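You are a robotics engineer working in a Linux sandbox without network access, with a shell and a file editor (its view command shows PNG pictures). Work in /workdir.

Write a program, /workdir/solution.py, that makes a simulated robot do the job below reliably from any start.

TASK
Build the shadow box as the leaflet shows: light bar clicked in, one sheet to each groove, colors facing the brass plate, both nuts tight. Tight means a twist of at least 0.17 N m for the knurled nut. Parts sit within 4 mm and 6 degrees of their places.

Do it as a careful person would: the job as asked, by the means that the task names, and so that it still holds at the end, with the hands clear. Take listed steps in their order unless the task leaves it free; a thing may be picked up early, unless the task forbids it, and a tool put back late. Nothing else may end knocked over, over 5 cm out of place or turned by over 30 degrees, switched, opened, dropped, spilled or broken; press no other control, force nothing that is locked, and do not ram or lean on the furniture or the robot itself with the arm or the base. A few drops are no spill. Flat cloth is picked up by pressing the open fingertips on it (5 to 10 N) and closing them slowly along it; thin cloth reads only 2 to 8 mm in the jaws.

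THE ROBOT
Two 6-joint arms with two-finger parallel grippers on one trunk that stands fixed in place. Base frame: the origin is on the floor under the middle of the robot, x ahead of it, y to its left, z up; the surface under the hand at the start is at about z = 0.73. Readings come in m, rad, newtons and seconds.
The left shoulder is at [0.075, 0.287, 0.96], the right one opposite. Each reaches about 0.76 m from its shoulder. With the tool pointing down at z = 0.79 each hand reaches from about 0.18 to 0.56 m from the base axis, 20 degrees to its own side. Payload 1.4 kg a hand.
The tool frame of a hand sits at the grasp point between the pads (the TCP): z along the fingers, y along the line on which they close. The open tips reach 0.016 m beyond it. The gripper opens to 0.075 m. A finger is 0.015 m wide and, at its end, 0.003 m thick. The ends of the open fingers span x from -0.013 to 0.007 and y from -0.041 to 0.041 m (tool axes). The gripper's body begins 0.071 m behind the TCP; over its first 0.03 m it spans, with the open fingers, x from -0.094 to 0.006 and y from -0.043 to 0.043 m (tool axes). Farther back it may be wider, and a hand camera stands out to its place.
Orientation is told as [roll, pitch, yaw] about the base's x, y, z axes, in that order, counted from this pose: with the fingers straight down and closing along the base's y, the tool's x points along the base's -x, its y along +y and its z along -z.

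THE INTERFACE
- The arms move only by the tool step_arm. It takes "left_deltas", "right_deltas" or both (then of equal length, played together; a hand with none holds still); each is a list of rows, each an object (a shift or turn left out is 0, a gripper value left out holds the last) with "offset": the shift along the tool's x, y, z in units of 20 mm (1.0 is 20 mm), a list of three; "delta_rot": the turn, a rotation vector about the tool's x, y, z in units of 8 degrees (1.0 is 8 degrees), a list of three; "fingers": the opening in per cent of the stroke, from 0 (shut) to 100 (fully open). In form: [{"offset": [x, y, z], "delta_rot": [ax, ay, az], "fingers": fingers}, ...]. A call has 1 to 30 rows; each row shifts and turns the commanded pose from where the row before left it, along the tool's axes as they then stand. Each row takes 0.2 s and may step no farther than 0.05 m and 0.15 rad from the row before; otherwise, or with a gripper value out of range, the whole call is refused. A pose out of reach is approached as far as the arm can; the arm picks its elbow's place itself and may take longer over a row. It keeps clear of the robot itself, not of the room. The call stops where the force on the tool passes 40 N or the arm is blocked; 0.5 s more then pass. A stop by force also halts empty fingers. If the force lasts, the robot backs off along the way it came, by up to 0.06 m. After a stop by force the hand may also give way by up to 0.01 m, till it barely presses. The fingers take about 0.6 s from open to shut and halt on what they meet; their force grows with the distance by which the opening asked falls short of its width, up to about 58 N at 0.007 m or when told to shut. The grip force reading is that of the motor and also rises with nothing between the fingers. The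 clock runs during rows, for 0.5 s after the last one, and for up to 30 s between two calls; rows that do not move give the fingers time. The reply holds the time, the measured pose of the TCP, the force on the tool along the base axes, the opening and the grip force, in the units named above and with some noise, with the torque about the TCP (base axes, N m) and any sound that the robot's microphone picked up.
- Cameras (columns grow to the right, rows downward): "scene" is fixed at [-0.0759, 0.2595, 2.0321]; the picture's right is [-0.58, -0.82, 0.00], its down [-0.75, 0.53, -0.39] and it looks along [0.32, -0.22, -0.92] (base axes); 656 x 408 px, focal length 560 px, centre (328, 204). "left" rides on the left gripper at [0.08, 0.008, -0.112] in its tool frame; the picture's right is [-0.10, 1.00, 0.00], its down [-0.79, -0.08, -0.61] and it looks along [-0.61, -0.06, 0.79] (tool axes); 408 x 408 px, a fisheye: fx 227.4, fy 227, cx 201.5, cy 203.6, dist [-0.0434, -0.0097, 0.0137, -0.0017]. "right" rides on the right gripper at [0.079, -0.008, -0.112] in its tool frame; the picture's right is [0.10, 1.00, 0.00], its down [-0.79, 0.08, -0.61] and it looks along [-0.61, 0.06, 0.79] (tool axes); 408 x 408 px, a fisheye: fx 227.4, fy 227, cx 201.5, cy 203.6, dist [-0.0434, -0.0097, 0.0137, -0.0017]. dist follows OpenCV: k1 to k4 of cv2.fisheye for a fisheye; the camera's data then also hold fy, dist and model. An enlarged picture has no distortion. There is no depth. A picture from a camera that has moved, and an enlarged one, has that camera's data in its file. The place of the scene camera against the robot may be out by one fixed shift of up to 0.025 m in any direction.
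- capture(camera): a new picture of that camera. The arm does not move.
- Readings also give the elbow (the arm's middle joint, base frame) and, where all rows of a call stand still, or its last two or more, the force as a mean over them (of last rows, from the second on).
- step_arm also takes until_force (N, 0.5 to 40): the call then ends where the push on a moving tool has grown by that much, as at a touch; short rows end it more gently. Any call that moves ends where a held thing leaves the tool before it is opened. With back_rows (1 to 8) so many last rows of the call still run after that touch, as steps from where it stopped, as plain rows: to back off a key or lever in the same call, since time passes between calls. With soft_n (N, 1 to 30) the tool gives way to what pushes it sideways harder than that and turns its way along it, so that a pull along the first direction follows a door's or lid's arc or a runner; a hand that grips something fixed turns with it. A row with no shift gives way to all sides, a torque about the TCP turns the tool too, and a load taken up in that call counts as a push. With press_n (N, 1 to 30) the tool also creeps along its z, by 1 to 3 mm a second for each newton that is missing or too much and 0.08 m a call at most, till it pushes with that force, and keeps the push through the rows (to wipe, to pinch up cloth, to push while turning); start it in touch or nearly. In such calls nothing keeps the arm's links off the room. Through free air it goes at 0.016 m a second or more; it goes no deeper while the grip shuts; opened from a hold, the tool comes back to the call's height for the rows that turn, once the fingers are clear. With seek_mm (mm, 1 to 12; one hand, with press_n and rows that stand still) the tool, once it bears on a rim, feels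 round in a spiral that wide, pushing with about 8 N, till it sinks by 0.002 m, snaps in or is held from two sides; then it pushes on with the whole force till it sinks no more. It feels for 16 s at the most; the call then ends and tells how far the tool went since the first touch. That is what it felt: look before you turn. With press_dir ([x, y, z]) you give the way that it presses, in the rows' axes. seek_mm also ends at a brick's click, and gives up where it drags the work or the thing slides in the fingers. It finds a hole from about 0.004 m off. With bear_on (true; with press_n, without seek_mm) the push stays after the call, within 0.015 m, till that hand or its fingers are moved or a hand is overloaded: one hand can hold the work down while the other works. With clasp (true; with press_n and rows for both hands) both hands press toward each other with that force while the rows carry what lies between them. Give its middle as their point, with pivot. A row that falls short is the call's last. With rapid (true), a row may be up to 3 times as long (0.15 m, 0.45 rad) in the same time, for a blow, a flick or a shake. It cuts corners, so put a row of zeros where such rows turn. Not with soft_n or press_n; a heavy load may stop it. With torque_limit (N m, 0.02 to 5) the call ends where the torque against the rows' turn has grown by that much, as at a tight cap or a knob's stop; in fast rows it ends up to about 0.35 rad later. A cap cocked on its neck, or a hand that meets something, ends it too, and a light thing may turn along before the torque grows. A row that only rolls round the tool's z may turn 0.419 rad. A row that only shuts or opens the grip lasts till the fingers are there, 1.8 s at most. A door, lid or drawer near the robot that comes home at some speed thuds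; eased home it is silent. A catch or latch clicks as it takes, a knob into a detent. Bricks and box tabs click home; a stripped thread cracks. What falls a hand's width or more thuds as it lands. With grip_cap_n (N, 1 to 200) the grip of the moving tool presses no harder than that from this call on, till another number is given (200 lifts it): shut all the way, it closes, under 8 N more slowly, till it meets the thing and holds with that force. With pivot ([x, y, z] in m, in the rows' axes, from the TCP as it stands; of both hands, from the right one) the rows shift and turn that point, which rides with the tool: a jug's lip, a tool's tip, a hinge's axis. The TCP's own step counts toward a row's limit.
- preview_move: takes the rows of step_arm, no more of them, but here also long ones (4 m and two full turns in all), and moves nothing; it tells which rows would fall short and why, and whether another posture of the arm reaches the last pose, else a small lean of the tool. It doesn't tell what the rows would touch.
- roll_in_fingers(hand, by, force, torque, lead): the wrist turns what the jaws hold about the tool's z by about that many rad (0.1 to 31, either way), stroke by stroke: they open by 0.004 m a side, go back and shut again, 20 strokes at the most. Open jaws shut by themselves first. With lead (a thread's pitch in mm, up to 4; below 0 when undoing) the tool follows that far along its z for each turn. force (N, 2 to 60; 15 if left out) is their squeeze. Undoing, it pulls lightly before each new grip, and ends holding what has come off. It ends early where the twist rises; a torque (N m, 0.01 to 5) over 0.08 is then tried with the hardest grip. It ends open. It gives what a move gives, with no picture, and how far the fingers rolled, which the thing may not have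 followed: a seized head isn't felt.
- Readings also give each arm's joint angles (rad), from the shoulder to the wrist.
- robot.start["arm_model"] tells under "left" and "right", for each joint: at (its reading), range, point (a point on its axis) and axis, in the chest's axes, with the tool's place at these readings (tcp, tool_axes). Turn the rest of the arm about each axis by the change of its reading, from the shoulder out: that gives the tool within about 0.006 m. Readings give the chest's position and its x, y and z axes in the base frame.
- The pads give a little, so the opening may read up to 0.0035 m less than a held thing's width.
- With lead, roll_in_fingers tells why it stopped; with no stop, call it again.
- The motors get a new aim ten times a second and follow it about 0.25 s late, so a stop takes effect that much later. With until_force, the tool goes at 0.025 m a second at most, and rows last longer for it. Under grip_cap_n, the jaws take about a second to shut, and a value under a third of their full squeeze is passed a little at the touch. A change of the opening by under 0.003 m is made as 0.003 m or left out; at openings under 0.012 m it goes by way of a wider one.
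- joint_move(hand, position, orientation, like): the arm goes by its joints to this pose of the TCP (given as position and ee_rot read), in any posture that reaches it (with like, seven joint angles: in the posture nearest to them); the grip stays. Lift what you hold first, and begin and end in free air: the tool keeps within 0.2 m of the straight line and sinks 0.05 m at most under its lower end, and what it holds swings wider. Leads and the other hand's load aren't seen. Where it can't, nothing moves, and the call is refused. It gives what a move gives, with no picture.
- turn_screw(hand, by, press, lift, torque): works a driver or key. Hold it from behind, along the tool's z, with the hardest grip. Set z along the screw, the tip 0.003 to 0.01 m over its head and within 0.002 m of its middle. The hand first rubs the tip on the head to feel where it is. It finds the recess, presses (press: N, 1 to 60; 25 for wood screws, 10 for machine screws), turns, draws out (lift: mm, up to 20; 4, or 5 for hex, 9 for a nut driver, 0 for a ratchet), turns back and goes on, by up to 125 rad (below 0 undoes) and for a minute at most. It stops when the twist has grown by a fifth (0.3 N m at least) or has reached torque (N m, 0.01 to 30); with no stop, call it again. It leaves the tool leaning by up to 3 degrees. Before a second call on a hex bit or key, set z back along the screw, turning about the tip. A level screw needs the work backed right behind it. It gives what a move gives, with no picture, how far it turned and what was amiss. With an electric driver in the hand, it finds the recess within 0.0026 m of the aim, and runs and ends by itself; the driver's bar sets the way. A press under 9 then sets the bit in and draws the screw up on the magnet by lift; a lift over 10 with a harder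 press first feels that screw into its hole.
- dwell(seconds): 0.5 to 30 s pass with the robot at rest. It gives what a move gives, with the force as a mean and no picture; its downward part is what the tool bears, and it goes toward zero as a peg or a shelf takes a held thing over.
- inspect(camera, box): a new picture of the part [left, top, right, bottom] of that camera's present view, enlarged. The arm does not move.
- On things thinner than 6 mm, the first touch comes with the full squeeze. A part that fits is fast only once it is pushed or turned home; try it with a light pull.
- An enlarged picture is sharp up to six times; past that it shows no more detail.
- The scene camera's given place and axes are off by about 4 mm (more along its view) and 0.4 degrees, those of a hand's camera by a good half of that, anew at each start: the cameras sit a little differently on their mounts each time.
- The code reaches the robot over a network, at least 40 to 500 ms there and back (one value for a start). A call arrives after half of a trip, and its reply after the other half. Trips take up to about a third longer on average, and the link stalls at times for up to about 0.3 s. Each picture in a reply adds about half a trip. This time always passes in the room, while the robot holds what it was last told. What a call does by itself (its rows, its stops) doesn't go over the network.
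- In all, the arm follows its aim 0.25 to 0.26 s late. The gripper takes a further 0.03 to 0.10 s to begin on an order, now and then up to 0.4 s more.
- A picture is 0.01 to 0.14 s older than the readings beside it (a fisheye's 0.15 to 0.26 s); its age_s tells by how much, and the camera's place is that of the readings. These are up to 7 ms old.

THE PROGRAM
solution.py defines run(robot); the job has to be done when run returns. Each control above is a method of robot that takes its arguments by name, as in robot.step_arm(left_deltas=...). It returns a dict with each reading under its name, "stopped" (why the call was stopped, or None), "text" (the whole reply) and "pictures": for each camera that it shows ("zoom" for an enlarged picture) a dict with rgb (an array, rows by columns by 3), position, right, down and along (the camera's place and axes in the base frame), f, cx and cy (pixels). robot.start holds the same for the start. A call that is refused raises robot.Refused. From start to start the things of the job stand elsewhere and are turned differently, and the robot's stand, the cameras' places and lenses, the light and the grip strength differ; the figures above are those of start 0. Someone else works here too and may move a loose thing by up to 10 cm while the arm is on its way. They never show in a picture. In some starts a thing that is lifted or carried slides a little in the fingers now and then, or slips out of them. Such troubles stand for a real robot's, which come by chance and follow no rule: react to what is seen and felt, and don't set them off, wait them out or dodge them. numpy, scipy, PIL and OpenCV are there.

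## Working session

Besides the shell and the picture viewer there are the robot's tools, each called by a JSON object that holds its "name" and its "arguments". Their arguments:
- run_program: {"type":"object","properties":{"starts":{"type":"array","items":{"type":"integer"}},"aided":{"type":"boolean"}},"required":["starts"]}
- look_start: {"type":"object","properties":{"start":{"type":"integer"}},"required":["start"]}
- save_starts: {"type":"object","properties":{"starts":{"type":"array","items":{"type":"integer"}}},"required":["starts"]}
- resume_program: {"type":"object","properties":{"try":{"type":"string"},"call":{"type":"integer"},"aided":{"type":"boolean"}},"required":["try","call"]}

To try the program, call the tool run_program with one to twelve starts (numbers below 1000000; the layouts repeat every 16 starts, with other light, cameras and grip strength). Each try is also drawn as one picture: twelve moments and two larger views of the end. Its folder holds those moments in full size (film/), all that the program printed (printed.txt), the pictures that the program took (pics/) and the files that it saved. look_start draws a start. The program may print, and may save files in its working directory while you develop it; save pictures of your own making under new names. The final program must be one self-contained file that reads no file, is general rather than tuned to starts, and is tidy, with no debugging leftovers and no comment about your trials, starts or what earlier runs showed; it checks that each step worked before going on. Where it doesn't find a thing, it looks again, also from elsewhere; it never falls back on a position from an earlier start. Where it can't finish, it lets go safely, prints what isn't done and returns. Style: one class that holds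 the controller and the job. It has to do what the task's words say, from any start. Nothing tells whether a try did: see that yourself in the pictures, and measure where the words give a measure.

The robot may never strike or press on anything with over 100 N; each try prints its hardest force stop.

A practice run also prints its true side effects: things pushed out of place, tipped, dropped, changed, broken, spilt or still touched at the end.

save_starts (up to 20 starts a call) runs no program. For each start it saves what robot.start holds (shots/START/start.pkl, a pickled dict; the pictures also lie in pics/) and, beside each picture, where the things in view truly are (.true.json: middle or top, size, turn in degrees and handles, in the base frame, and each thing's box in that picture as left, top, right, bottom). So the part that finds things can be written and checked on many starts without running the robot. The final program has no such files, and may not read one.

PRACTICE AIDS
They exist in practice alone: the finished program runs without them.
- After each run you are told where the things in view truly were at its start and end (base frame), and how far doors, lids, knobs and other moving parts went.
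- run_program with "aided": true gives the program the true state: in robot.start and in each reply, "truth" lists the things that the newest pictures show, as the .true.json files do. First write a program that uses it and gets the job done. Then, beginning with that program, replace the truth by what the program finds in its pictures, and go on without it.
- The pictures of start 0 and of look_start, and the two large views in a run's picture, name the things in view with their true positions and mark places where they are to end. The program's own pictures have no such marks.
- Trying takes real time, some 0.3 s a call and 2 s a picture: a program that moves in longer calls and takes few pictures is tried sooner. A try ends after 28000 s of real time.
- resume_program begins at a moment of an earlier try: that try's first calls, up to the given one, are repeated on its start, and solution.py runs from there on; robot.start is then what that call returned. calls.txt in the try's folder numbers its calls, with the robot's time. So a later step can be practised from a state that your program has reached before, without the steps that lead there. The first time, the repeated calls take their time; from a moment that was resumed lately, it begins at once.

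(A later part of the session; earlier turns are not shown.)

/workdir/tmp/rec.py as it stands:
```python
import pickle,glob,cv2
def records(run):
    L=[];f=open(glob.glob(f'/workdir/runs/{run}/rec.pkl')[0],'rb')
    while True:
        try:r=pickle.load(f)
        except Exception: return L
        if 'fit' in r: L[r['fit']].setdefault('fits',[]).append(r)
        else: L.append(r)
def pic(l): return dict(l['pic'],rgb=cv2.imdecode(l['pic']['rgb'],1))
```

{"name": "run_program", "arguments": {"starts": [23,24,25,26,27,28,29,30,31,32,36,37], "aided": true}}

```text
start 23: the program ran to its end; ended at 1618 s after 859 calls; force stops 0; side effects: shadow lid is still touched; picture: runs/039_start23/film.png
truly, at the start (base frame, m): shadow box plinth middle [0.451, -0.071, 0.813], turned 87.0 degrees; grooved side middle [0.331, 0.113, 0.801], turned -86.0 degrees; grooved side middle [0.481, 0.123, 0.801], turned -86.0 degrees; rabbit paper-cut middle [0.399, 0.251, 0.791], turned -86.0 degrees; cat paper-cut middle [0.523, 0.259, 0.791], turned -86.0 degrees; squirrel paper-cut middle [0.275, 0.242, 0.791], turned -86.0 degrees; fir paper-cut middle [0.461, 0.255, 0.791], turned -86.0 degrees; moon paper-cut middle [0.336, 0.246, 0.791], turned -86.0 degrees; front pane middle [0.489, -0.4, 0.791], turned -90.0 degrees; back board middle [0.539, -0.4, 0.791], turned -90.0 degrees; shadow box lid middle [0.327, -0.4, 0.753], turned -90.0 degrees; light bar middle [0.434, -0.4, 0.744], turned -90.0 degrees; knurled nut middle [0.529, -0.293, 0.742], turned 24.0 degrees; knurled nut middle [0.464, -0.299, 0.742], turned 4.0 degrees; paper-cut tray middle [0.399, 0.213, 0.742], turned -86.0 degrees; woodwork tray middle [0.41, -0.4, 0.742], turned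 -90.0 degrees
truly, at the end (base frame, m): shadow box plinth middle [0.38, -0.419, 0.83], turned 18.0 degrees; grooved side middle [0.307, -0.443, 0.814], turned 18.0 degrees; grooved side middle [0.454, -0.394, 0.828], turned -162.0 degrees; rabbit paper-cut middle [0.389, -0.445, 0.83], turned 18.0 degrees; cat paper-cut middle [0.384, -0.432, 0.829], turned 18.0 degrees; squirrel paper-cut middle [0.38, -0.418, 0.829], turned 18.0 degrees; fir paper-cut middle [0.375, -0.405, 0.829], turned 18.0 degrees; moon paper-cut middle [0.373, -0.391, 0.828], turned 18.0 degrees; front pane middle [0.393, -0.458, 0.83], turned 18.0 degrees; back board middle [0.368, -0.378, 0.828], turned 18.0 degrees; shadow box lid middle [0.225, -0.44, 1.009], turned 66.0 degrees; knurled nut middle [0.528, -0.293, 0.742], turned 24.0 degrees; knurled nut middle [0.463, -0.299, 0.742], turned 4.0 degrees; woodwork tray middle [0.409, -0.4, 0.742], turned -90.0 degrees; paper-cut tray middle [0.399, 0.213, 0.742], turned -86.0 degrees
Setback: the moon is not in its place.
Setback: the fingers have missed the moon.
Setback: the fingers have missed the moon.
Setback: the moon is not in its place.
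Setback: the lid is not in its place.
Setback: the lid is not in its place.
Setback: the lid is not in its place.
Setback: the lid is not seen over its place.
Setback: the plinth is not to be found.
Not done: put on the lid, start the right nut, run down the right nut, start the left nut, tighten the nuts, put the trays back.

start 24: the program ran to its end; ended at 1520 s after 843 calls; force stops 0; side effects: none; picture: runs/039_start24/film.png
truly, at the start (base frame, m): shadow box plinth middle [0.328, -0.025, 0.813], turned 76.0 degrees; grooved side middle [0.28, 0.162, 0.801], turned -89.0 degrees; grooved side middle [0.43, 0.164, 0.801], turned -89.0 degrees; rabbit paper-cut middle [0.355, 0.296, 0.791], turned -89.0 degrees; cat paper-cut middle [0.479, 0.298, 0.791], turned -89.0 degrees; squirrel paper-cut middle [0.226, 0.294, 0.791], turned -89.0 degrees; fir paper-cut middle [0.417, 0.297, 0.791], turned -89.0 degrees; moon paper-cut middle [0.292, 0.295, 0.791], turned -89.0 degrees; front pane middle [0.439, -0.35, 0.791], turned -90.0 degrees; back board middle [0.489, -0.35, 0.791], turned -90.0 degrees; shadow box lid middle [0.277, -0.35, 0.753], turned -90.0 degrees; light bar middle [0.384, -0.35, 0.744], turned -90.0 degrees; knurled nut middle [0.384, -0.249, 0.742], turned 90.0 degrees; knurled nut middle [0.455, -0.456, 0.742], turned 55.0 degrees; woodwork tray middle [0.36, -0.35, 0.742], turned -90.0 degrees; paper-cut tray middle [0.353, 0.258, 0.742], turned -89.0 degrees
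truly, at the end (base frame, m): shadow box plinth middle [0.296, -0.026, 0.813], turned -90.0 degrees; grooved side middle [0.297, 0.052, 0.805], turned -90.0 degrees; grooved side middle [0.296, -0.104, 0.805], turned 90.0 degrees; rabbit paper-cut middle [0.268, -0.024, 0.813], turned -90.0 degrees; cat paper-cut middle [0.283, -0.026, 0.813], turned -90.0 degrees; squirrel paper-cut middle [0.297, -0.027, 0.813], turned -90.0 degrees; fir paper-cut middle [0.311, -0.025, 0.813], turned -90.0 degrees; moon paper-cut middle [0.325, -0.027, 0.813], turned -90.0 degrees; front pane middle [0.254, -0.026, 0.813], turned -90.0 degrees; shadow box lid middle [0.296, -0.027, 0.889], turned -90.0 degrees; knurled nut middle [0.297, 0.073, 0.89], turned 35.0 degrees; knurled nut middle [0.296, -0.125, 0.89], turned 2.0 degrees; woodwork tray middle [0.36, -0.35, 0.742], turned -90.0 degrees; paper-cut tray middle [0.353, 0.258, 0.742], turned -89.0 degrees
Setback: the lid is not in its place.
The shadow box is built.

start 25: the program ran to its end; ended at 1717 s after 864 calls; force stops 0; side effects: none; picture: runs/039_start25/film.png
truly, at the start (base frame, m): shadow box plinth middle [0.303, 0.01, 0.813], turned -6.0 degrees; grooved side middle [0.235, 0.195, 0.801], turned -90.0 degrees; grooved side middle [0.385, 0.195, 0.801], turned -90.0 degrees; rabbit paper-cut middle [0.312, 0.328, 0.791], turned -90.0 degrees; cat paper-cut middle [0.436, 0.328, 0.791], turned -90.0 degrees; squirrel paper-cut middle [0.188, 0.328, 0.791], turned -90.0 degrees; fir paper-cut middle [0.374, 0.328, 0.791], turned -90.0 degrees; moon paper-cut middle [0.249, 0.328, 0.791], turned -90.0 degrees; front pane middle [0.385, -0.288, 0.791], turned -90.0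 degrees; back board middle [0.435, -0.289, 0.791], turned -90.0 degrees; shadow box lid middle [0.222, -0.287, 0.753], turned -90.0 degrees; light bar middle [0.315, -0.265, 0.739], turned 87.0 degrees; knurled nut middle [0.431, -0.402, 0.742], turned -17.0 degrees; knurled nut middle [0.328, -0.389, 0.742], turned 90.0 degrees; woodwork tray middle [0.305, -0.288, 0.742], turned -90.0 degrees; paper-cut tray middle [0.31, 0.29, 0.742], turned -90.0 degrees
truly, at the end (base frame, m): shadow box plinth middle [0.281, -0.001, 0.813], turned -88.0 degrees; grooved side middle [0.279, 0.077, 0.805], turned -88.0 degrees; grooved side middle [0.284, -0.079, 0.805], turned 92.0 degrees; rabbit paper-cut middle [0.253, -0.002, 0.813], turned -88.0 degrees; cat paper-cut middle [0.267, 0.0, 0.813], turned -88.0 degrees; squirrel paper-cut middle [0.281, 0.0, 0.813], turned -88.0 degrees; fir paper-cut middle [0.295, -0.001, 0.813], turned -88.0 degrees; moon paper-cut middle [0.31, 0.0, 0.813], turned -88.0 degrees; front pane middle [0.24, -0.001, 0.813], turned -88.0 degrees; shadow box lid middle [0.282, -0.001, 0.889], turned -88.0 degrees; knurled nut middle [0.279, 0.098, 0.89], turned -101.0 degrees; knurled nut middle [0.284, -0.1, 0.89], turned 43.0 degrees; woodwork tray middle [0.305, -0.287, 0.742], turned -90.0 degrees; paper-cut tray middle [0.332, 0.288, 0.742], turned -89.0 degrees
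Setback: the lid is not in its place.
The shadow box is built.

start 26: the program ran to its end; ended at 1862 s after 1035 calls; force stops 0; side effects: shadow lid is still touched; picture: runs/039_start26/film.png
truly, at the start (base frame, m): shadow box plinth middle [0.48, -0.045, 0.813], turned 77.0 degrees; grooved side middle [0.385, 0.145, 0.801], turned -90.0 degrees; grooved side middle [0.535, 0.145, 0.801], turned -90.0 degrees; rabbit paper-cut middle [0.462, 0.278, 0.791], turned -90.0 degrees; cat paper-cut middle [0.586, 0.278, 0.791], turned -90.0 degrees; squirrel paper-cut middle [0.338, 0.278, 0.791], turned -90.0 degrees; fir paper-cut middle [0.524, 0.278, 0.791], turned -90.0 degrees; moon paper-cut middle [0.399, 0.278, 0.791], turned -90.0 degrees; front pane middle [0.539, -0.35, 0.791], turned -90.0 degrees; back board middle [0.589, -0.35, 0.791], turned -90.0 degrees; shadow box lid middle [0.377, -0.35, 0.753], turned -90.0 degrees; light bar middle [0.484, -0.35, 0.744], turned -90.0 degrees; knurled nut middle [0.559, -0.242, 0.742], turned -30.0 degrees; knurled nut middle [0.484, -0.451, 0.742], turned 90.0 degrees; woodwork tray middle [0.46, -0.35, 0.742], turned -90.0 degrees; paper-cut tray middle [0.46, 0.24, 0.742], turned -90.0 degrees
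truly, at the end (base frame, m): shadow box plinth middle [0.327, -0.032, 0.813], turned -90.0 degrees; grooved side middle [0.326, -0.11, 0.805], turned 90.0 degrees; rabbit paper-cut middle [0.298, -0.031, 0.813], turned -90.0 degrees; cat paper-cut middle [0.313, -0.031, 0.813], turned -90.0 degrees; squirrel paper-cut middle [0.327, -0.032, 0.813], turned -91.0 degrees; fir paper-cut middle [0.341, -0.031, 0.813], turned -90.0 degrees; moon paper-cut middle [0.354, -0.031, 0.813], turned -90.0 degrees; shadow box lid middle [0.329, -0.037, 0.915], turned -90.0 degrees; knurled nut middle [0.528, -0.244, 0.742], turned -30.0 degrees; knurled nut middle [0.453, -0.453, 0.742], turned 90.0 degrees; paper-cut tray middle [0.431, 0.237, 0.742], turned -91.0 degrees; woodwork tray middle [0.429, -0.352, 0.742], turned -90.0 degrees
Setback: the front pane is not in its place.
Setback: the lid does not go in.
Setback: the lid does not go in.
Setback: the lid does not go in.
Setback: the lid is not in its place.
Setback: the lid does not go in.
Not done: put on the lid, start the right nut, run down the right nut, start the left nut, tighten the nuts, put the trays back.

start 27: the program ran to its end; ended at 1951 s after 887 calls; force stops 0; side effects: none; picture: runs/039_start27/film.png
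truly, at the start (base frame, m): shadow box plinth middle [0.46, 0.08, 0.813], turned -168.0 degrees; grooved side middle [0.381, 0.257, 0.801], turned -90.0 degrees; grooved side middle [0.531, 0.258, 0.801], turned -90.0 degrees; rabbit paper-cut middle [0.457, 0.39, 0.791], turned -90.0 degrees; cat paper-cut middle [0.581, 0.391, 0.791], turned -90.0 degrees; squirrel paper-cut middle [0.333, 0.39, 0.791], turned -90.0 degrees; fir paper-cut middle [0.519, 0.391, 0.791], turned -90.0 degrees; moon paper-cut middle [0.395, 0.39, 0.791], turned -90.0 degrees; front pane middle [0.539, -0.25, 0.791], turned -90.0 degrees; back board middle [0.589, -0.25, 0.791], turned -90.0 degrees; shadow box lid middle [0.377, -0.25, 0.753], turned -90.0 degrees; light bar middle [0.484, -0.25, 0.744], turned -90.0 degrees; knurled nut middle [0.467, -0.145, 0.742], turned 157.0 degrees; knurled nut middle [0.513, -0.355, 0.742], turned 90.0 degrees; paper-cut tray middle [0.455, 0.352, 0.742], turned -90.0 degrees; woodwork tray middle [0.46, -0.25, 0.742], turned -90.0 degrees
truly, at the end (base frame, m): shadow box plinth middle [0.329, 0.029, 0.813], turned -88.0 degrees; grooved side middle [0.325, 0.107, 0.805], turned -87.0 degrees; grooved side middle [0.332, -0.049, 0.805], turned 93.0 degrees; rabbit paper-cut middle [0.301, 0.027, 0.813], turned -87.0 degrees; cat paper-cut middle [0.315, 0.028, 0.813], turned -87.0 degrees; squirrel paper-cut middle [0.328, 0.029, 0.813], turned -87.0 degrees; fir paper-cut middle [0.342, 0.029, 0.813], turned -87.0 degrees; moon paper-cut middle [0.357, 0.03, 0.813], turned -87.0 degrees; front pane middle [0.286, 0.028, 0.813], turned -87.0 degrees; shadow box lid middle [0.329, 0.029, 0.889], turned -87.0 degrees; knurled nut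 middle [0.324, 0.128, 0.89], turned 149.0 degrees; knurled nut middle [0.333, -0.07, 0.89], turned 39.0 degrees; paper-cut tray middle [0.451, 0.348, 0.742], turned -91.0 degrees; woodwork tray middle [0.458, -0.25, 0.742], turned -89.0 degrees
The shadow box is built.

start 28: the program ran to its end; ended at 1732 s after 947 calls; force stops 0; side effects: none; picture: runs/039_start28/film.png
truly, at the start (base frame, m): shadow box plinth middle [0.488, -0.068, 0.813], turned 166.0 degrees; grooved side middle [0.435, 0.145, 0.801], turned -90.0 degrees; grooved side middle [0.585, 0.145, 0.801], turned -90.0 degrees; rabbit paper-cut middle [0.512, 0.278, 0.791], turned -90.0 degrees; cat paper-cut middle [0.636, 0.278, 0.791], turned -90.0 degrees; squirrel paper-cut middle [0.388, 0.278, 0.791], turned -90.0 degrees; fir paper-cut middle [0.574, 0.278, 0.791], turned -90.0 degrees; moon paper-cut middle [0.449, 0.278, 0.791], turned -90.0 degrees; front pane middle [0.589, -0.35, 0.791], turned -90.0 degrees; back board middle [0.639, -0.35, 0.791], turned -90.0 degrees; shadow box lid middle [0.427, -0.35, 0.753], turned -90.0 degrees; light bar middle [0.534, -0.35, 0.744], turned -90.0 degrees; knurled nut middle [0.534, -0.249, 0.742], turned 90.0 degrees; knurled nut middle [0.608, -0.455, 0.742], turned 126.0 degrees; paper-cut tray middle [0.51, 0.24, 0.742], turned -90.0 degrees; woodwork tray middle [0.51, -0.35, 0.742], turned -90.0 degrees
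truly, at the end (base frame, m): shadow box plinth middle [0.38, -0.03, 0.813], turned -90.0 degrees; grooved side middle [0.379, 0.048, 0.805], turned -89.0 degrees; grooved side middle [0.381, -0.108, 0.805], turned 90.0 degrees; rabbit paper-cut middle [0.352, -0.03, 0.813], turned -89.0 degrees; cat paper-cut middle [0.367, -0.029, 0.813], turned -89.0 degrees; squirrel paper-cut middle [0.381, -0.03, 0.813], turned -89.0 degrees; fir paper-cut middle [0.394, -0.031, 0.813], turned -89.0 degrees; moon paper-cut middle [0.409, -0.032, 0.813], turned -89.0 degrees; front pane middle [0.338, -0.03, 0.813], turned -89.0 degrees; back board middle [0.422, -0.029, 0.813], turned -90.0 degrees; shadow box lid middle [0.38, -0.03, 0.889], turned -90.0 degrees; knurled nut middle [0.381, -0.129, 0.89], turned 89.0 degrees; knurled nut middle [0.379, 0.069, 0.89], turned 10.0 degrees; woodwork tray middle [0.508, -0.353, 0.742], turned -90.0 degrees
Setback: the left arm has stopped: stopped in row 6 (left hand): the held thing left the tool; the commanded pose is now the measured one.
Setback: the left arm finds no free way.
Setback: the right arm has stopped: stopped in row 6 (right hand): the held thing left the tool; the commanded pose is now the measured one.
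Setback: the right arm has stopped: stopped in row 2 (right hand): the held thing left the tool; the commanded pose is now the measured one.
Setback: the fingers have missed the right nut.
The shadow box is built.

start 29: the program ran to its end; ended at 1422 s after 802 calls; force stops 0; side effects: none; picture: runs/039_start29/film.png
truly, at the start (base frame, m): shadow box plinth middle [0.424, -0.09, 0.813], turned -104.0 degrees; grooved side middle [0.335, 0.095, 0.801], turned -90.0 degrees; grooved side middle [0.485, 0.095, 0.801], turned -90.0 degrees; rabbit paper-cut middle [0.412, 0.228, 0.791], turned -90.0 degrees; cat paper-cut middle [0.536, 0.228, 0.791], turned -90.0 degrees; squirrel paper-cut middle [0.288, 0.228, 0.791], turned -90.0 degrees; fir paper-cut middle [0.474, 0.228, 0.791], turned -90.0 degrees; moon paper-cut middle [0.349, 0.228, 0.791], turned -90.0 degrees; front pane middle [0.489, -0.4, 0.791], turned -90.0 degrees; back board middle [0.539, -0.4, 0.791], turned -90.0 degrees; shadow box lid middle [0.327, -0.4, 0.753], turned -90.0 degrees; light bar middle [0.434, -0.4, 0.744], turned -90.0 degrees; knurled nut middle [0.43, -0.289, 0.742], turned 80.0 degrees; knurled nut middle [0.456, -0.489, 0.742], turned 117.0 degrees; paper-cut tray middle [0.41, 0.19, 0.742], turned -90.0 degrees; woodwork tray middle [0.41, -0.4, 0.742], turned -90.0 degrees
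truly, at the end (base frame, m): shadow box plinth middle [0.289, -0.081, 0.813], turned -89.0 degrees; grooved side middle [0.288, -0.003, 0.805], turned -89.0 degrees; grooved side middle [0.291, -0.159, 0.805], turned 91.0 degrees; rabbit paper-cut middle [0.262, -0.081, 0.813], turned -89.0 degrees; cat paper-cut middle [0.275, -0.081, 0.813], turned -89.0 degrees; squirrel paper-cut middle [0.29, -0.083, 0.813], turned -89.0 degrees; fir paper-cut middle [0.303, -0.079, 0.813], turned -89.0 degrees; moon paper-cut middle [0.317, -0.082, 0.813], turned -89.0 degrees; front pane middle [0.248, -0.081, 0.813], turned -89.0 degrees; shadow box lid middle [0.289, -0.081, 0.889], turned -89.0 degrees; knurled nut middle [0.288, 0.018, 0.89], turned -3.0 degrees; knurled nut middle [0.291, -0.18, 0.89], turned 64.0 degrees; woodwork tray middle [0.41, -0.4, 0.742], turned -90.0 degrees; paper-cut tray middle [0.41, 0.19, 0.742], turned -90.0 degrees
The shadow box is built.

start 30: the program ran to its end; ended at 1483 s after 782 calls; force stops 0; side effects: none; picture: runs/039_start30/film.png
truly, at the start (base frame, m): shadow box plinth middle [0.379, -0.006, 0.813], turned 175.0 degrees; grooved side middle [0.284, 0.189, 0.801], turned -89.0 degrees; grooved side middle [0.434, 0.192, 0.801], turned -89.0 degrees; rabbit paper-cut middle [0.359, 0.323, 0.791], turned -89.0 degrees; cat paper-cut middle [0.483, 0.326, 0.791], turned -89.0 degrees; squirrel paper-cut middle [0.235, 0.319, 0.791], turned -89.0 degrees; fir paper-cut middle [0.421, 0.324, 0.791], turned -89.0 degrees; moon paper-cut middle [0.296, 0.322, 0.791], turned -89.0 degrees; front pane middle [0.433, -0.289, 0.791], turned -90.0 degrees; back board middle [0.483, -0.289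, 0.791], turned -90.0 degrees; shadow box lid middle [0.271, -0.289, 0.753], turned -90.0 degrees; light bar middle [0.378, -0.289, 0.744], turned -90.0 degrees; knurled nut middle [0.43, -0.178, 0.742], turned 145.0 degrees; knurled nut middle [0.378, -0.39, 0.742], turned 90.0 degrees; woodwork tray middle [0.354, -0.289, 0.742], turned -90.0 degrees; paper-cut tray middle [0.357, 0.285, 0.742], turned -89.0 degrees
truly, at the end (base frame, m): shadow box plinth middle [0.293, 0.002, 0.813], turned -90.0 degrees; grooved side middle [0.294, 0.08, 0.805], turned -90.0 degrees; grooved side middle [0.293, -0.076, 0.805], turned 90.0 degrees; rabbit paper-cut middle [0.265, 0.001, 0.813], turned -90.0 degrees; cat paper-cut middle [0.279, 0.003, 0.813], turned -90.0 degrees; squirrel paper-cut middle [0.293, 0.002, 0.813], turned -90.0 degrees; fir paper-cut middle [0.307, 0.001, 0.813], turned -90.0 degrees; moon paper-cut middle [0.321, 0.001, 0.813], turned -90.0 degrees; front pane middle [0.252, 0.002, 0.813], turned -90.0 degrees; shadow box lid middle [0.294, 0.002, 0.889], turned -90.0 degrees; knurled nut middle [0.294, 0.101, 0.89], turned 61.0 degrees; knurled nut middle [0.293, -0.097, 0.89], turned 38.0 degrees; paper-cut tray middle [0.357, 0.285, 0.742], turned -89.0 degrees; woodwork tray middle [0.354, -0.289, 0.742], turned -90.0 degrees
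The shadow box is built.

start 31: the program ran to its end; ended at 1491 s after 781 calls; force stops 0; side effects: none; picture: runs/039_start31/film.png
truly, at the start (base frame, m): shadow box plinth middle [0.366, -0.026, 0.813], turned -83.0 degrees; grooved side middle [0.285, 0.195, 0.801], turned -90.0 degrees; grooved side middle [0.435, 0.195, 0.801], turned -90.0 degrees; rabbit paper-cut middle [0.362, 0.328, 0.791], turned -90.0 degrees; cat paper-cut middle [0.486, 0.328, 0.791], turned -90.0 degrees; squirrel paper-cut middle [0.238, 0.328, 0.791], turned -90.0 degrees; fir paper-cut middle [0.424, 0.328, 0.791], turned -90.0 degrees; moon paper-cut middle [0.299, 0.328, 0.791], turned -90.0 degrees; front pane middle [0.434, -0.296, 0.791], turned -89.0 degrees; back board middle [0.484, -0.295, 0.791], turned -89.0 degrees; shadow box lid middle [0.271, -0.298, 0.753], turned -89.0 degrees; light bar middle [0.378, -0.297, 0.744], turned -89.0 degrees; knurled nut middle [0.395, -0.194, 0.742], turned 5.0 degrees; knurled nut middle [0.38, -0.398, 0.742], turned 91.0 degrees; woodwork tray middle [0.354, -0.297, 0.742], turned -89.0 degrees; paper-cut tray middle [0.36, 0.29, 0.742], turned -90.0 degrees
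truly, at the end (base frame, m): shadow box plinth middle [0.275, -0.002, 0.813], turned -91.0 degrees; grooved side middle [0.276, 0.076, 0.805], turned -91.0 degrees; grooved side middle [0.273, -0.08, 0.805], turned 89.0 degrees; rabbit paper-cut middle [0.246, -0.001, 0.813], turned -91.0 degrees; cat paper-cut middle [0.26, 0.0, 0.813], turned -91.0 degrees; squirrel paper-cut middle [0.275, 0.001, 0.813], turned -91.0 degrees; fir paper-cut middle [0.289, 0.0, 0.813], turned -91.0 degrees; moon paper-cut middle [0.302, -0.001, 0.813], turned -91.0 degrees; front pane middle [0.233, 0.0, 0.813], turned -91.0 degrees; shadow box lid middle [0.275, -0.002, 0.889], turned -91.0 degrees; knurled nut middle [0.277, 0.097, 0.89], turned -48.0 degrees; knurled nut middle [0.273, -0.101, 0.89], turned 34.0 degrees; paper-cut tray middle [0.36, 0.29, 0.742], turned -90.0 degrees; woodwork tray middle [0.354, -0.297, 0.742], turned -89.0 degrees
The shadow box is built.

start 32: the program ran to its end; ended at 1561 s after 876 calls; force stops 0; side effects: none; picture: runs/039_start32/film.png
truly, at the start (base frame, m): shadow box plinth middle [0.324, -0.066, 0.813], turned -170.0 degrees; grooved side middle [0.235, 0.145, 0.801], turned -90.0 degrees; grooved side middle [0.385, 0.145, 0.801], turned -90.0 degrees; rabbit paper-cut middle [0.312, 0.278, 0.791], turned -90.0 degrees; cat paper-cut middle [0.436, 0.278, 0.791], turned -90.0 degrees; squirrel paper-cut middle [0.188, 0.278, 0.791], turned -90.0 degrees; fir paper-cut middle [0.374, 0.278, 0.791], turned -90.0 degrees; moon paper-cut middle [0.249, 0.278, 0.791], turned -90.0 degrees; front pane middle [0.385, -0.33, 0.791], turned -92.0 degrees; back board middle [0.433, -0.332, 0.791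], turned -92.0 degrees; shadow box lid middle [0.222, -0.324, 0.753], turned -92.0 degrees; light bar middle [0.329, -0.328, 0.744], turned -92.0 degrees; knurled nut middle [0.333, -0.227, 0.742], turned 88.0 degrees; knurled nut middle [0.326, -0.429, 0.742], turned 88.0 degrees; woodwork tray middle [0.305, -0.327, 0.742], turned -92.0 degrees; paper-cut tray middle [0.31, 0.24, 0.742], turned -90.0 degrees
truly, at the end (base frame, m): shadow box plinth middle [0.295, -0.024, 0.813], turned -87.0 degrees; grooved side middle [0.291, 0.054, 0.805], turned -87.0 degrees; grooved side middle [0.298, -0.102, 0.805], turned 93.0 degrees; rabbit paper-cut middle [0.267, -0.025, 0.813], turned -87.0 degrees; cat paper-cut middle [0.28, -0.022, 0.813], turned -87.0 degrees; squirrel paper-cut middle [0.294, -0.023, 0.813], turned -87.0 degrees; fir paper-cut middle [0.308, -0.022, 0.813], turned -87.0 degrees; moon paper-cut middle [0.323, -0.022, 0.813], turned -87.0 degrees; front pane middle [0.252, -0.024, 0.813], turned -87.0 degrees; shadow box lid middle [0.295, -0.024, 0.889], turned -87.0 degrees; knurled nut middle [0.299, -0.123, 0.89], turned 49.0 degrees; knurled nut middle [0.29, 0.075, 0.89], turned 24.0 degrees; woodwork tray middle [0.305, -0.327, 0.742], turned -92.0 degrees; paper-cut tray middle [0.338, 0.239, 0.742], turned -89.0 degrees
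Setback: the lid is not in its place.
The shadow box is built.

start 36: the program ran to its end; ended at 429 s after 363 calls; force stops 0; side effects: none; picture: runs/039_start36/film.png
truly, at the start (base frame, m): shadow box plinth middle [0.405, 0.001, 0.813], turned 42.0 degrees; grooved side middle [0.385, 0.195, 0.801], turned -90.0 degrees; grooved side middle [0.535, 0.195, 0.801], turned -90.0 degrees; rabbit paper-cut middle [0.462, 0.328, 0.791], turned -90.0 degrees; cat paper-cut middle [0.586, 0.328, 0.791], turned -90.0 degrees; squirrel paper-cut middle [0.338, 0.328, 0.791], turned -90.0 degrees; fir paper-cut middle [0.524, 0.328, 0.791], turned -90.0 degrees; moon paper-cut middle [0.399, 0.328, 0.791], turned -90.0 degrees; front pane middle [0.536, -0.3, 0.791], turned -90.0 degrees; back board middle [0.586, -0.3, 0.791], turned -90.0 degrees; shadow box lid middle [0.377, -0.3, 0.753], turned -90.0 degrees; light bar middle [0.484, -0.3, 0.744], turned -90.0 degrees; knurled nut middle [0.499, -0.186, 0.742], turned -105.0 degrees; knurled nut middle [0.484, -0.401, 0.742], turned 90.0 degrees; paper-cut tray middle [0.46, 0.29, 0.742], turned -90.0 degrees; woodwork tray middle [0.46, -0.3, 0.742], turned -90.0 degrees
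truly, at the end (base frame, m): shadow box plinth middle [0.333, -0.005, 0.813], turned -92.0 degrees; grooved side middle [0.385, 0.195, 0.801], turned -90.0 degrees; grooved side middle [0.539, 0.11, 0.744], turned 90.0 degrees; rabbit paper-cut middle [0.462, 0.328, 0.791], turned -90.0 degrees; cat paper-cut middle [0.586, 0.328, 0.791], turned -90.0 degrees; squirrel paper-cut middle [0.338, 0.328, 0.791], turned -90.0 degrees; fir paper-cut middle [0.524, 0.328, 0.791], turned -90.0 degrees; moon paper-cut middle [0.399, 0.328, 0.791], turned -90.0 degrees; front pane middle [0.457, -0.299, 0.791], turned -89.0 degrees; back board middle [0.509, -0.298, 0.791], turned -89.0 degrees; shadow box lid middle [0.298, -0.3, 0.753], turned -89.0 degrees; light bar middle [0.368, -0.006, 0.762], turned -92.0 degrees; knurled nut middle [0.419, -0.185, 0.742], turned -105.0 degrees; knurled nut middle [0.406, -0.4, 0.742], turned 91.0 degrees; woodwork tray middle [0.381, -0.3, 0.742], turned -89.0 degrees; paper-cut tray middle [0.46, 0.29, 0.742], turned -90.0 degrees
Setback: the left arm has stopped: stopped in row 5 (left hand): the held thing left the tool; the commanded pose is now the measured one.
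Setback: the right side is not to be found.
Setback: the right side is not to be found.
Setback: the right side is not to be found.
Setback: the right side is not to be found.
Not done: set in the right side, set in the left side, tell the sheets apart, slide in the back board, slide in the moon, slide in the fir, slide in the squirrel, slide in the cat, slide in the rabbit, slide in the front pane, put on the lid, start the right nut, run down the right nut, start the left nut, tighten the nuts, put the trays back.

start 37: the program ran to its end; ended at 757 s after 537 calls; force stops 0; side effects: shadow squirrel is still touched; picture: runs/039_start37/film.png
truly, at the start (base frame, m): shadow box plinth middle [0.32, -0.131, 0.813], turned -32.0 degrees; grooved side middle [0.285, 0.095, 0.801], turned -90.0 degrees; grooved side middle [0.435, 0.095, 0.801], turned -90.0 degrees; rabbit paper-cut middle [0.362, 0.228, 0.791], turned -90.0 degrees; cat paper-cut middle [0.486, 0.228, 0.791], turned -90.0 degrees; squirrel paper-cut middle [0.238, 0.228, 0.791], turned -90.0 degrees; fir paper-cut middle [0.424, 0.228, 0.791], turned -90.0 degrees; moon paper-cut middle [0.299, 0.228, 0.791], turned -90.0 degrees; front pane middle [0.436, -0.4, 0.791], turned -90.0 degrees; back board middle [0.486, -0.4, 0.791], turned -90.0 degrees; shadow box lid middle [0.277, -0.4, 0.753], turned -90.0 degrees; light bar middle [0.384, -0.4, 0.744], turned -90.0 degrees; knurled nut middle [0.384, -0.299, 0.742], turned 90.0 degrees; knurled nut middle [0.375, -0.514, 0.742], turned 14.0 degrees; woodwork tray middle [0.36, -0.4, 0.742], turned -90.0 degrees; paper-cut tray middle [0.36, 0.19, 0.742], turned -90.0 degrees
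truly, at the end (base frame, m): shadow box plinth middle [0.278, -0.083, 0.813], turned -91.0 degrees; grooved side middle [0.28, -0.005, 0.805], turned -91.0 degrees; grooved side middle [0.277, -0.161, 0.805], turned 89.0 degrees; rabbit paper-cut middle [0.362, 0.228, 0.791], turned -90.0 degrees; cat paper-cut middle [0.486, 0.228, 0.791], turned -90.0 degrees; squirrel paper-cut middle [0.279, -0.084, 0.813], turned -91.0 degrees; fir paper-cut middle [0.292, -0.083, 0.813], turned -91.0 degrees; moon paper-cut middle [0.307, -0.086, 0.813], turned -91.0 degrees; front pane middle [0.436, -0.4, 0.791], turned -90.0 degrees; back board middle [0.32, -0.082, 0.813], turned -91.0 degrees; shadow box lid middle [0.277, -0.4, 0.753], turned -90.0 degrees; knurled nut middle [0.375, -0.514, 0.742], turned 14.0 degrees; paper-cut tray middle [0.36, 0.19, 0.742], turned -90.0 degrees; woodwork tray middle [0.36, -0.4, 0.742], turned -90.0 degrees; shadow box leaflet middle [0.654, -0.027, 0.863], turned -95.0 degrees
Setback: the squirrel is not seen over its place.
Setback: the plinth is not to be found.
Setback: the plinth is not to be found.
Setback: the plinth is not to be found.
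Setback: the plinth is not to be found.
Not done: slide in the squirrel, slide in the cat, slide in the rabbit, slide in the front pane, put on the lid, start the right nut, run down the right nut, start the left nut, tighten the nuts, put the trays back.
```

```bash
cd /workdir; ls -l --time-style=full-iso runs/039_start2[67]/{solution.py,log.txt} | awk '{print $7,$9}'; sq(){ sed 's/  */ /g; s/\[ /[/g; s/; the commanded pose is now the measured one//' | cut -c1-${1:-160}; }; echo 36; grep -B12 -A3 -m1 '^!!' runs/039_start36/log.txt | sq; echo 28;  grep -B4 -A2 'held thing left' runs/039_start28/log.txt | grep -v '^==' | sq 130; grep '^!!' runs/039_start28/log.txt | sq
```

```text
12:16:29.718229196 runs/039_start26/log.txt
11:42:20.008836120 runs/039_start26/solution.py
12:16:52.859382748 runs/039_start27/log.txt
11:42:34.450115650 runs/039_start27/solution.py
36
 move#156 left rows 21 at [572 207 894] lag [1. 0.8 -1.3 0.1 0.1 -0.1] F [-5.6 1.5 -1.3] Tz -0.04 gap 26.0
 see[62] left q0.68/0.69 n305 s1.4 right side [3.4 4.1 0.3] [0.21 0.35 0.25] 
 move#158 left rows 6 at [573 202 882] lag [-1.4 -0.2 -0.3 -0.2 0.2 0. ] F [-1.1 0. 0.8] Tz 0.01 gap 26.0
 see[63] left q0.71/0.71 n232 s0.4 right side [-0.2 -0.4 0.1] [-0. 0.01 -0.03] 
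 move#160 left rows 7 at [573 203 860] lag [-0.5 0.8 0.6 -0.1 0.1 0.1] F [0.5 -0.3 0.9] Tz -0.01 gap 26.0
 grip left 0.0 -> 13.6 (53 N)
 move#162 left rows 1 at [573 203 860] lag [0.2 0. 0.2 0. 0. 0. ] F [0.2 0.2 0.5] Tz 0.00 gap 13.6
 truth#163 grooved side [532 195 828 -90 1]
 move#163 left rows 9 at [571 203 899] lag [-2.2 -0. -11. 0. 1.3 0.1] F [-2.5 1.3 -0.9] Tz -0.01 gap 13.4
 #164 step_arm: stopped in row 5 (left hand): the held thing left the tool
 truth#164 grooved side [539 110 744 90 96]
 move#164 left rows 16 at [531 130 915] lag [0. 0. 0. 0. 0. 0.] F [2.5 -1.3 -0.2] Tz 0.01 gap 0.0
!! right side: the left arm has stopped: stopped in row 5 (left hand): the held thing left the tool @fit_side>set_down>bring>bring>travel>swing>play>play
 ?? model off: left side [-21. -6. 0.] moon [45. -5. 0.] front pane [-80. -8. -0.] cat [46. -10. 0.] plinth [-27. -2. 0.] light bar [-27. -3. 0.] lid [-27. 0. -
== before recovery (): checkpoint 165 t=262 cpu=21
 move#166 left rows 1 at [533 131 915] lag [1.3 0.4 0.7 -0.1 -0.2 0.1] F [-0.7 0.6 -0.6] Tz 0.00 gap 0.0
28
 see[69] left q0.79 n217 s0.4 left side [-0.1 0.1 0.1] [0.01 0.02 -0.08] 
 move#205 left rows 7 at [458 142 860] lag [-0.2 0.5 -0.1 0.1 0.2 0.1] F [-0.9 0.1 0.5] Tz -0.02 gap 26.2
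 grip left 0.0 -> 13.4 (51 N)
 move#207 left rows 1 at [458 143 859] lag [0.1 0.7 0.7 -0. -0. 0.1] F [-1.6 0.4 -1.1] Tz 0.01 gap 13.4
 #208 step_arm: stopped in row 6 (left hand): the held thing left the tool
 truth#208 grooved side [446 145 801 -90 0]
 move#208 left rows 9 at [458 143 902] lag [0. 0. 0. 0. 0. 0.] F [-0.3 -0.2 -0.9] Tz -0.01 gap 0.0
!! left side: the left arm has stopped: stopped in row 6 (left hand): the held thing left the tool @fit_side>take_side>take>rise>g
 ?? model off: squirrel [-124. 2. 0.] left side [9. 2. -43.] front pane [-53. -0. -0.] fir [124. 2. 0.] back board [49. 0. -0.] ra
--
 grip right 0.0 -> 21.4 (51 N)
 move#563 right rows 1 at [435 -258 755] lag [-0.1 -0.3 0.3 -0.1 0.1 -0. ] F [-0.1 1. -0.9] Tz 0.03 gap 21.4
 truth#564 knurled nut [433 -252 779 90 0]
 move#564 right rows 8 at [435 -259 792] lag [-0.4 -0.9 -3.2 0.1 0.2 -0.1] F [-0.1 -0.4 -1.5] Tz -0.03 gap 21.4
 #565 step_arm: stopped in row 6 (right hand): the held thing left the tool
 truth#565 knurled nut [426 -211 737 76 0]
 move#565 right rows 14 at [426 -211 890] lag [0. 0. 0. 0. 0. 0.] F [-1.2 -1.1 -1.3] Tz 0.07 gap 0.0
!! right nut: the right arm has stopped: stopped in row 6 (right hand): the held thing left the tool @start_nut>bring>bring>travel
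 ?? model off: right nut [-1. -0. -141.]
--
 see[195] right q0.87 n148 s0.3 right nut [0.1 0.1 0.1] [-0.05 -0.04 0.11] 
 move#578 right rows 7 at [431 -215 759] lag [0.6 0.6 10.1 -0. -0. 0.1] F [-1.5 -0.1 6.4] Tz -0.03 gap 32.0
 grip right 0.0 -> 21.1 (51 N)
 move#580 right rows 1 at [431 -216 759] lag [-0.2 0.1 0.5 -0.1 0. -0. ] F [-1. -0.1 -0.4] Tz 0.03 gap 21.1
 #581 step_arm: stopped in row 2 (right hand): the held thing left the tool
 truth#581 knurled nut [508 -463 742 126 0]
 truth#581 woodwork tray [409 -361 742 -90 0]
 move#581 right rows 8 at [431 -215 776] lag [0. 0. 0. 0. 0. 0.] F [0.6 0.1 -0.2] Tz -0.01 gap 0.0
!! right nut: the right arm has stopped: stopped in row 2 (right hand): the held thing left the tool @start_nut>take_nut>take>rise
 ?? model off: right nut [-4. -0. -17.]
!! left side: the left arm has stopped: stopped in row 6 (left hand): the held thing left the tool @fit_side>take_side>take>rise>glide>play>play
!! sheets apart: the left arm finds no free way @sort_trays>fetch_tray>slide_tray>drag>take_hold>travel>route
!! right nut: the right arm has stopped: stopped in row 6 (right hand): the held thing left the tool @start_nut>bring>bring>travel>swing>play>play
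!! right nut: the right arm has stopped: stopped in row 2 (right hand): the held thing left the tool @start_nut>take_nut>take>rise>glide>play>play
!! right nut: the fingers have missed the right nut @start_nut>take_nut>take>take_hold
```

```bash
cd /workdir && cat > tmp/seg.sh <<'E'
#!/bin/bash
# seg.sh RUN_START from-regex to-regex filter-regex [width]
sed -n "/$2/,/$3/p" /workdir/runs/${1/_/_start}/log.txt | grep -E "$4" | sed 's/  */ /g; s/\[ /[/g; s/ \]/]/g; s/; the commanded pose is now the measured one//; s/ 0.00\/0//g; s/0\.\([0-9]\)/.\1/g' | cut -c1-${5:-150}
E
chmod +x tmp/seg.sh; for d in runs/039_start*; do echo -n "${d##*start}:$(grep -m3 'grip right 0.0 -> [1-9]' $d/log.txt | grep -o '([0-9]* N' | tr -d '(N\n') "; done; echo; for s in 24 25 29 32; do echo "-- $s"; tmp/seg.sh 039_$s '== slide in the front' '== put on the lid' 'off lid|^!!' 60 | sed 's/ off lid //' | head -14 | tr '\n' ' '; echo; done
```

```text
23:52 52 52  24:52 53 53  25:56 56 56  26:50 50 50  27:60 58 59  28:51 51 51  29:60 59 60  30:54 54 54  31:56 56 57  32:58 58 58  36:53 52  37:57 57 57  
-- 24
[0. .2 -.8] [.03 .12 -.08] [-.6 -.3 21.1] [.14 .24 .03] [-.8 -.2 12.9] [.02 .12 .09] [-.7 -.1 1.1] [.14 .12 .09] [-.7 -.3 9.7] [.55 .14 .09] [.9 .5 11.1] [.61 -.07 .05] !! lid: the lid is not in its place @fit_lid>leave>confirm [0. -.3 -.9] [-.04 -.08 .03] [-.7 -.7 21.2] [.05 .15 .36] [-.7 -.9 13.6] [.05 .15 .36] [-.6 -1.3 2.5] [-0. .21 .3] [-0. -1.3 -0.] [-.11 .09 .19] [.3 -0. .3] [-.03 0. .38] [1.2 -.3 1.] [.11 -.09 .16] 
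-- 25
[.7 -1.5 -.5] [.01 .02 -.05] [.6 -.5 19.4] [-.23 -.14 -.22] [-.1 -.9 11.8] [-.29 -.2 -.11] [.1 -.7 5.] [-.23 -.14 -.23] [-.1 -.7 4.7] [0. -.2 -.13] [-.5 -.4 5.6] [.15 3.06 -.29] [.2 .3 5.] [.21 3.03 -.26] !! lid: the lid is not in its place @fit_lid>leave>confirm [-.1 .4 1.2] [-.07 .16 -.09] [.1 0. 19.9] [-.14 -.05 -.2] [.2 .1 12.] [-.15 -.05 -.2] [0. .6 1.4] [-.15 -.06 -.2] [-.1 .7 .8] [0. -.11 -.09] [.1 .1 .8] [.05 -.02 -.09] 
-- 29
[.2 .6 1.6] [.03 .13 .07] [-.2 1. 2.7] [.32 .3 .08] [.5 1.1 11.7] [.33 .3 .08] [.7 1.1 1.3] [.33 .31 .2] [.5 .7 .9] [.33 .31 .03] [.2 .3 1.2] [.13 .05 .05] [-.1 .1 .4] [-.2 .07 .05] 
-- 32
[.1 .5 -.5] [.07 .03 -.04] [.3 -.1 19.8] [.06 .03 .14] [-.1 -.3 11.9] [.19 .13 .13] [-.5 -.1 4.7] [.31 .23 .13] [-.7 -.5 4.2] [.19 .18 .25] [-1.1 .4 4.8] [.2 3.05 -.01] [-.8 .4 5.1] [.15 3.05 -.07] !! lid: the lid is not in its place @fit_lid>leave>confirm [.2 .8 1.2] [.02 .08 .05] [-.2 -.1 2.5] [-.03 .06 .05] [-.1 -.1 12.1] [-.03 -.06 .05] [-.4 -.3 1.8] [-.03 .06 .16] [-.8 -.9 0.] [-.02 .11 .16] [.2 .2 .7] [.1 .08 .01] 
```

```bash
cd /workdir && tmp/seg.sh 039_26 '== slide in the front' '^!! lid' 'off lid|^!!|rel|see|move|truth' 170 | sed -n '8,42p'
```

```text
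 move#662 right rows 9 at [328 -357 818] lag [-3.3 .5 -4. .1 .8 .1] F [-1.3 .4 -4.2] Tz .01 gap 22.8
 truth#663 shadow box lid [326 -29 949 -90 0]
 move#663 right rows 25 at [311 -35 969] lag [-.9 1.6 .2 .2 .3 0.] F [-1.5 -1.1 -3.3] Tz .02 gap 22.8
 move#665 left rows 20 at [206 128 1023] lag [-1.2 -.8 .8 -.2 .2 -0.] F [.5 -1.2 .8] Tz .04 gap 74.7
 see[223] left q.53/.54/.54/.62 n592 s1.7 lid [-1.3 2.3 -1.5] [.45 -.53 .03]; plinth [4.3 2.7 -1.5] [.06 .35 .09] .82/245 .46/87 .46/135 .60/125
 rel [-8.9 -1.4 62.3] [.15 -.57 -.11]
 see[224] right q.57/.57/.68/.56/.67/.68/.67/.44/.58/.30/.30/.34 n190 s.6 lid [-.5 -.3 .4] [-.2 .93 .39]; plinth [0. -.3 0.] [-.04 0. 0.] .68/190
 rel [-9.4 -1.5 62.7] [-.02 .36 .28]
 truth#668 shadow box lid [326 -38 924 -90 0]
 move#668 right rows 7 at [313 -44 943] lag [.9 -.3 2. -0. -.4 .2] F [1.1 1.6 -1.2] Tz -.03 gap 22.8
 see[225] left q.62/.61/.53/.61 n652 s2.2 lid [.3 -2.7 -.6] [-.01 -1.17 -.27]; plinth [.4 -.4 0.] [-.05 -0. -.08] .77/248 .48/141 .50/165 .62/98
 rel [.3 -1.4 36.4] [.38 -1.19 .04]
 see[226] right q.69/.69/.70/.69/.70/.70/.70/.38/.53/.38/.34/.40 n184 s3.3 lid [-.5 -.1 .1] [-.06 .59 .01]; plinth [-2.2 -.2 .1] [-.05 .57 .01] .71/184
 rel [.3 -1.4 36.3] [.37 -1.17 .04]
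 truth#671 shadow box lid [328 -38 917 -90 1]
 move#671 right rows 5 at [313 -45 936] lag [.7 -.2 -.4 -.3 -.1 -.2] F [3.5 3.7 -.3] Tz -.05 gap 22.8
 off lid [.4 .8 -.4] [.11 -.24 -.19]
 move#672 right rows 8 at [312 -46 933] lag [-.3 -.9 6.8 .4 -.4 -.1] F [1.9 3.8 6.8] Tz .01 gap 22.8
 off lid [.7 -0. 26.8] [.37 .41 -.08]
 move#673 right rows 4 at [312 -44 935] lag [-.5 .6 -.9 0. -.2 .1] F [-1.3 -1.9 -3.3] Tz -.02 gap 22.8
 off lid [-.6 -.4 -.9] [.16 .04 .1]
 move#674 right rows 8 at [313 -44 933] lag [.2 1.1 6.8 .1 -.2 .1] F [2.1 3. 5.6] Tz .00 gap 22.8
 off lid [-1. .3 26.8] [.16 .05 .1]
 move#675 right rows 4 at [313 -46 937] lag [.3 -.9 .8 0. .1 -.1] F [-.1 -.3 -3.8] Tz -.04 gap 22.8
 off lid [1. .3 .8] [-.08 .04 -.06]
 move#676 right rows 8 at [313 -45 933] lag [.1 -.5 6.8 .4 -.3 -.1] F [.1 1. 3.4] Tz -.04 gap 22.8
 off lid [.3 .3 26.8] [.28 .37 -.06]
 move#677 right rows 5 at [311 -45 940] lag [-1.2 -.2 -1. -.1 0. .1] F [-1.7 -1.6 -3.3] Tz -.02 gap 22.8
 see[227] left q.62/.57/.62/.62 n659 s2.0 lid [.4 2. .8] [.21 -.98 -.11]; plinth [-.7 .3 0.] [-0. .03 .06] .77/246 .46/145 .49/168 .68/100
 rel [1.3 .4 34.7] [.17 -1.05 -.04]
 see[228] right q.71/.70/.72/.70 n189 s.6 lid [-0. -.3 -.3] [-.13 .06 .12]; plinth [-.2 -.6 -.3] [-.09 .05 .11] .72/189
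 rel [1.3 .4 34.7] [.14 -1.03 -.04]
 move#680 right rows 4 at [312 -45 936] lag [.4 -.7 .1 -.2 0. 0.] F [.9 1.5 -2.7] Tz -.06 gap 22.8
 off lid [.9 .3 .1] [-.06 -.18 .02]
 move#681 right rows 7 at [312 -45 934] lag [.4 -.3 7.6 .2 -.4 -0.] F [.8 2. 3.8] Tz .02 gap 22.8
```

```bash
cd /workdir && sed -i 's/s\/0\\.\\(\[0-9\]\\)\/.\\1\/g/s\/\\b0\\.\\([0-9]\\)\/.\\1\/g/' tmp/seg.sh; tmp/seg.sh 039_24 '== slide in the front' '^!! lid' 'off lid|^!!|rel|move|truth' 120 | sed -n '14,34p'; echo; tmp/seg.sh 039_23 '== slide in the front' '^end' '^!!|rel|truth.*(lid|plinth)' 70 | tr '\n' ';' | cut -c1-1900; python3 tmp/w.py 3 1.2 039_26=223,225,226
```

```text
 rel [-.1 .1 36.3] [-.08 -.18 -.03]
 rel [-.1 0. 36.3] [-.08 -.17 -.03]
 truth#507 shadow box lid [296 -26 917 -91 0]
 move#507 right rows 5 at [285 -22 936] lag [.2 -.1 -.8 .1 -0. -.1] F [2. 2.5 -1.4] Tz .04 gap 22.9
 off lid [0. .2 -.8] [.03 .12 -.08]
 truth#508 shadow box lid [296 -25 910 -91 0]
 move#508 right rows 7 at [284 -21 928] lag [-.3 .5 1.1 .2 -.1 0.] F [.6 .1 -1.9] Tz .01 gap 22.9
 off lid [-.6 -.3 21.1] [.14 .24 .03]
 truth#509 shadow box lid [296 -25 901 -91 0]
 move#509 right rows 2 at [284 -21 920] lag [-.1 .7 .9 .1 -0. .1] F [.9 .6 -1.6] Tz .02 gap 22.9
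 off lid [-.8 -.2 12.9] [.02 .12 .09]
 move#510 right rows 2 at [284 -21 917] lag [-.2 .7 10.2 .1 -.1 .1] F [2.3 3.1 7.4] Tz -.08 gap 22.9
 off lid [-.7 -.1 10.1] [.14 .12 .09]
 move#511 right rows 3 at [284 -21 917] lag [-.6 .6 9.7 .1 -.6 .1] F [1. 1.9 8.6] Tz .00 gap 22.9
 off lid [-.7 -.3 9.7] [.55 .14 .09]
 rel [-.1 .1 10.7] [.58 -.05 .01]
 rel [.9 .5 11.1] [.61 -.07 .05]
 off lid [.9 .5 11.1] [.61 -.07 .05]
!! lid: the lid is not in its place @fit_lid>leave>confirm

 truth#707 shadow box lid [322 -398 797 -90 1]; truth#708 shadow box lid [286 -69 952 -90 0]; rel [1.3 -.1 64.1] [-.04 -.36 .44]; rel [1.3 -.1 64.] [.01 -.36 .45]; truth#713 shadow box lid [286 -70 923 -90 0]; rel [-.2 -.1 35.5] [-.22 .18 -.14]; rel [-.1 -0. 35.6] [-.22 .16 -.14]; truth#717 shadow box lid [285 -70 908 -90 0]; truth#718 shadow box lid [285 -69 899 -90 0]; rel [-.4 -.2 5.2] [-.4 3.17 .02]; rel [-.4 -.2 5.2] [-.36 3.16 -0.]; rel [.2 .3 5.8] [-.38 3.21 .06]; rel [-.1 .1 5.8] [-.34 3.18 .04];!! lid: the lid is not in its place @fit_lid>leave>confirm; truth#738 shadow box lid [285 -69 893 -90 2]; truth#740 shadow box lid [287 -67 939 -90 2]; truth#741 shadow box lid [285 -70 947 -91 1]; rel [-.2 1.1 59.9] [.24 -.75 -.16]; rel [-.4 1. 59.7] [.25 -.76 -.19]; truth#746 shadow box lid [286 -71 923 -91 0]; rel [-.2 .4 35.7] [.04 -.15 -.04]; rel [-.3 .3 35.6] [.03 -.17 -0.]; truth#749 shadow box lid [286 -71 917 -91 0]; rel [1.4 -.9 34.8] [-.15 -.47 .07]; rel [1.4 -.9 34.8] [-.12 -.44 .05]; truth#763 shadow box lid [286 -70 910 -91 3]; truth#765 shadow box lid [286 -70 921 -91 5]; rel [1.6 .5 34.3] [.27 -4.67 -.22]; rel [1.6 .5 34.3] [.26 -4.66 -.23]; truth#768 shadow box lid [287 -70 917 -91 1]; truth#769 shadow box lid [287 -70 910 -91 3]; truth#770 shadow box lid [286 -71 903 -91 7]; rel [.7 .5 14.6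] [-.09 -7.58 -.82]; rel [1.1 .7 14.8] [-.02 -7.65 -.79];!! lid: the lid is not in its place @fit_lid>leave>confirm; truth#779 shadow box plinth [287 -63 831 -91 1]; truth#779 squirrel paper-cut [286 -60 830 -91 1]; truth#779 shadow box lid [286 -66 919 -91 9]; truth#780 shadow box plinth [294 -60 823 -95 5]; truth#780 squirrel paper-cut [294 -57 822 -95 5]; truth#780 shadow box lid [287 -55 911 -91 4]; rel [16.3 1.1 28.2] [2.2 -2.86 -.64]; truth#783 shadow box plinth [298 -57 816 -101 2]; truth#783 squirrel paper-cut [299 -55 815 -101 3]; truth#783 shadow box lid [
```

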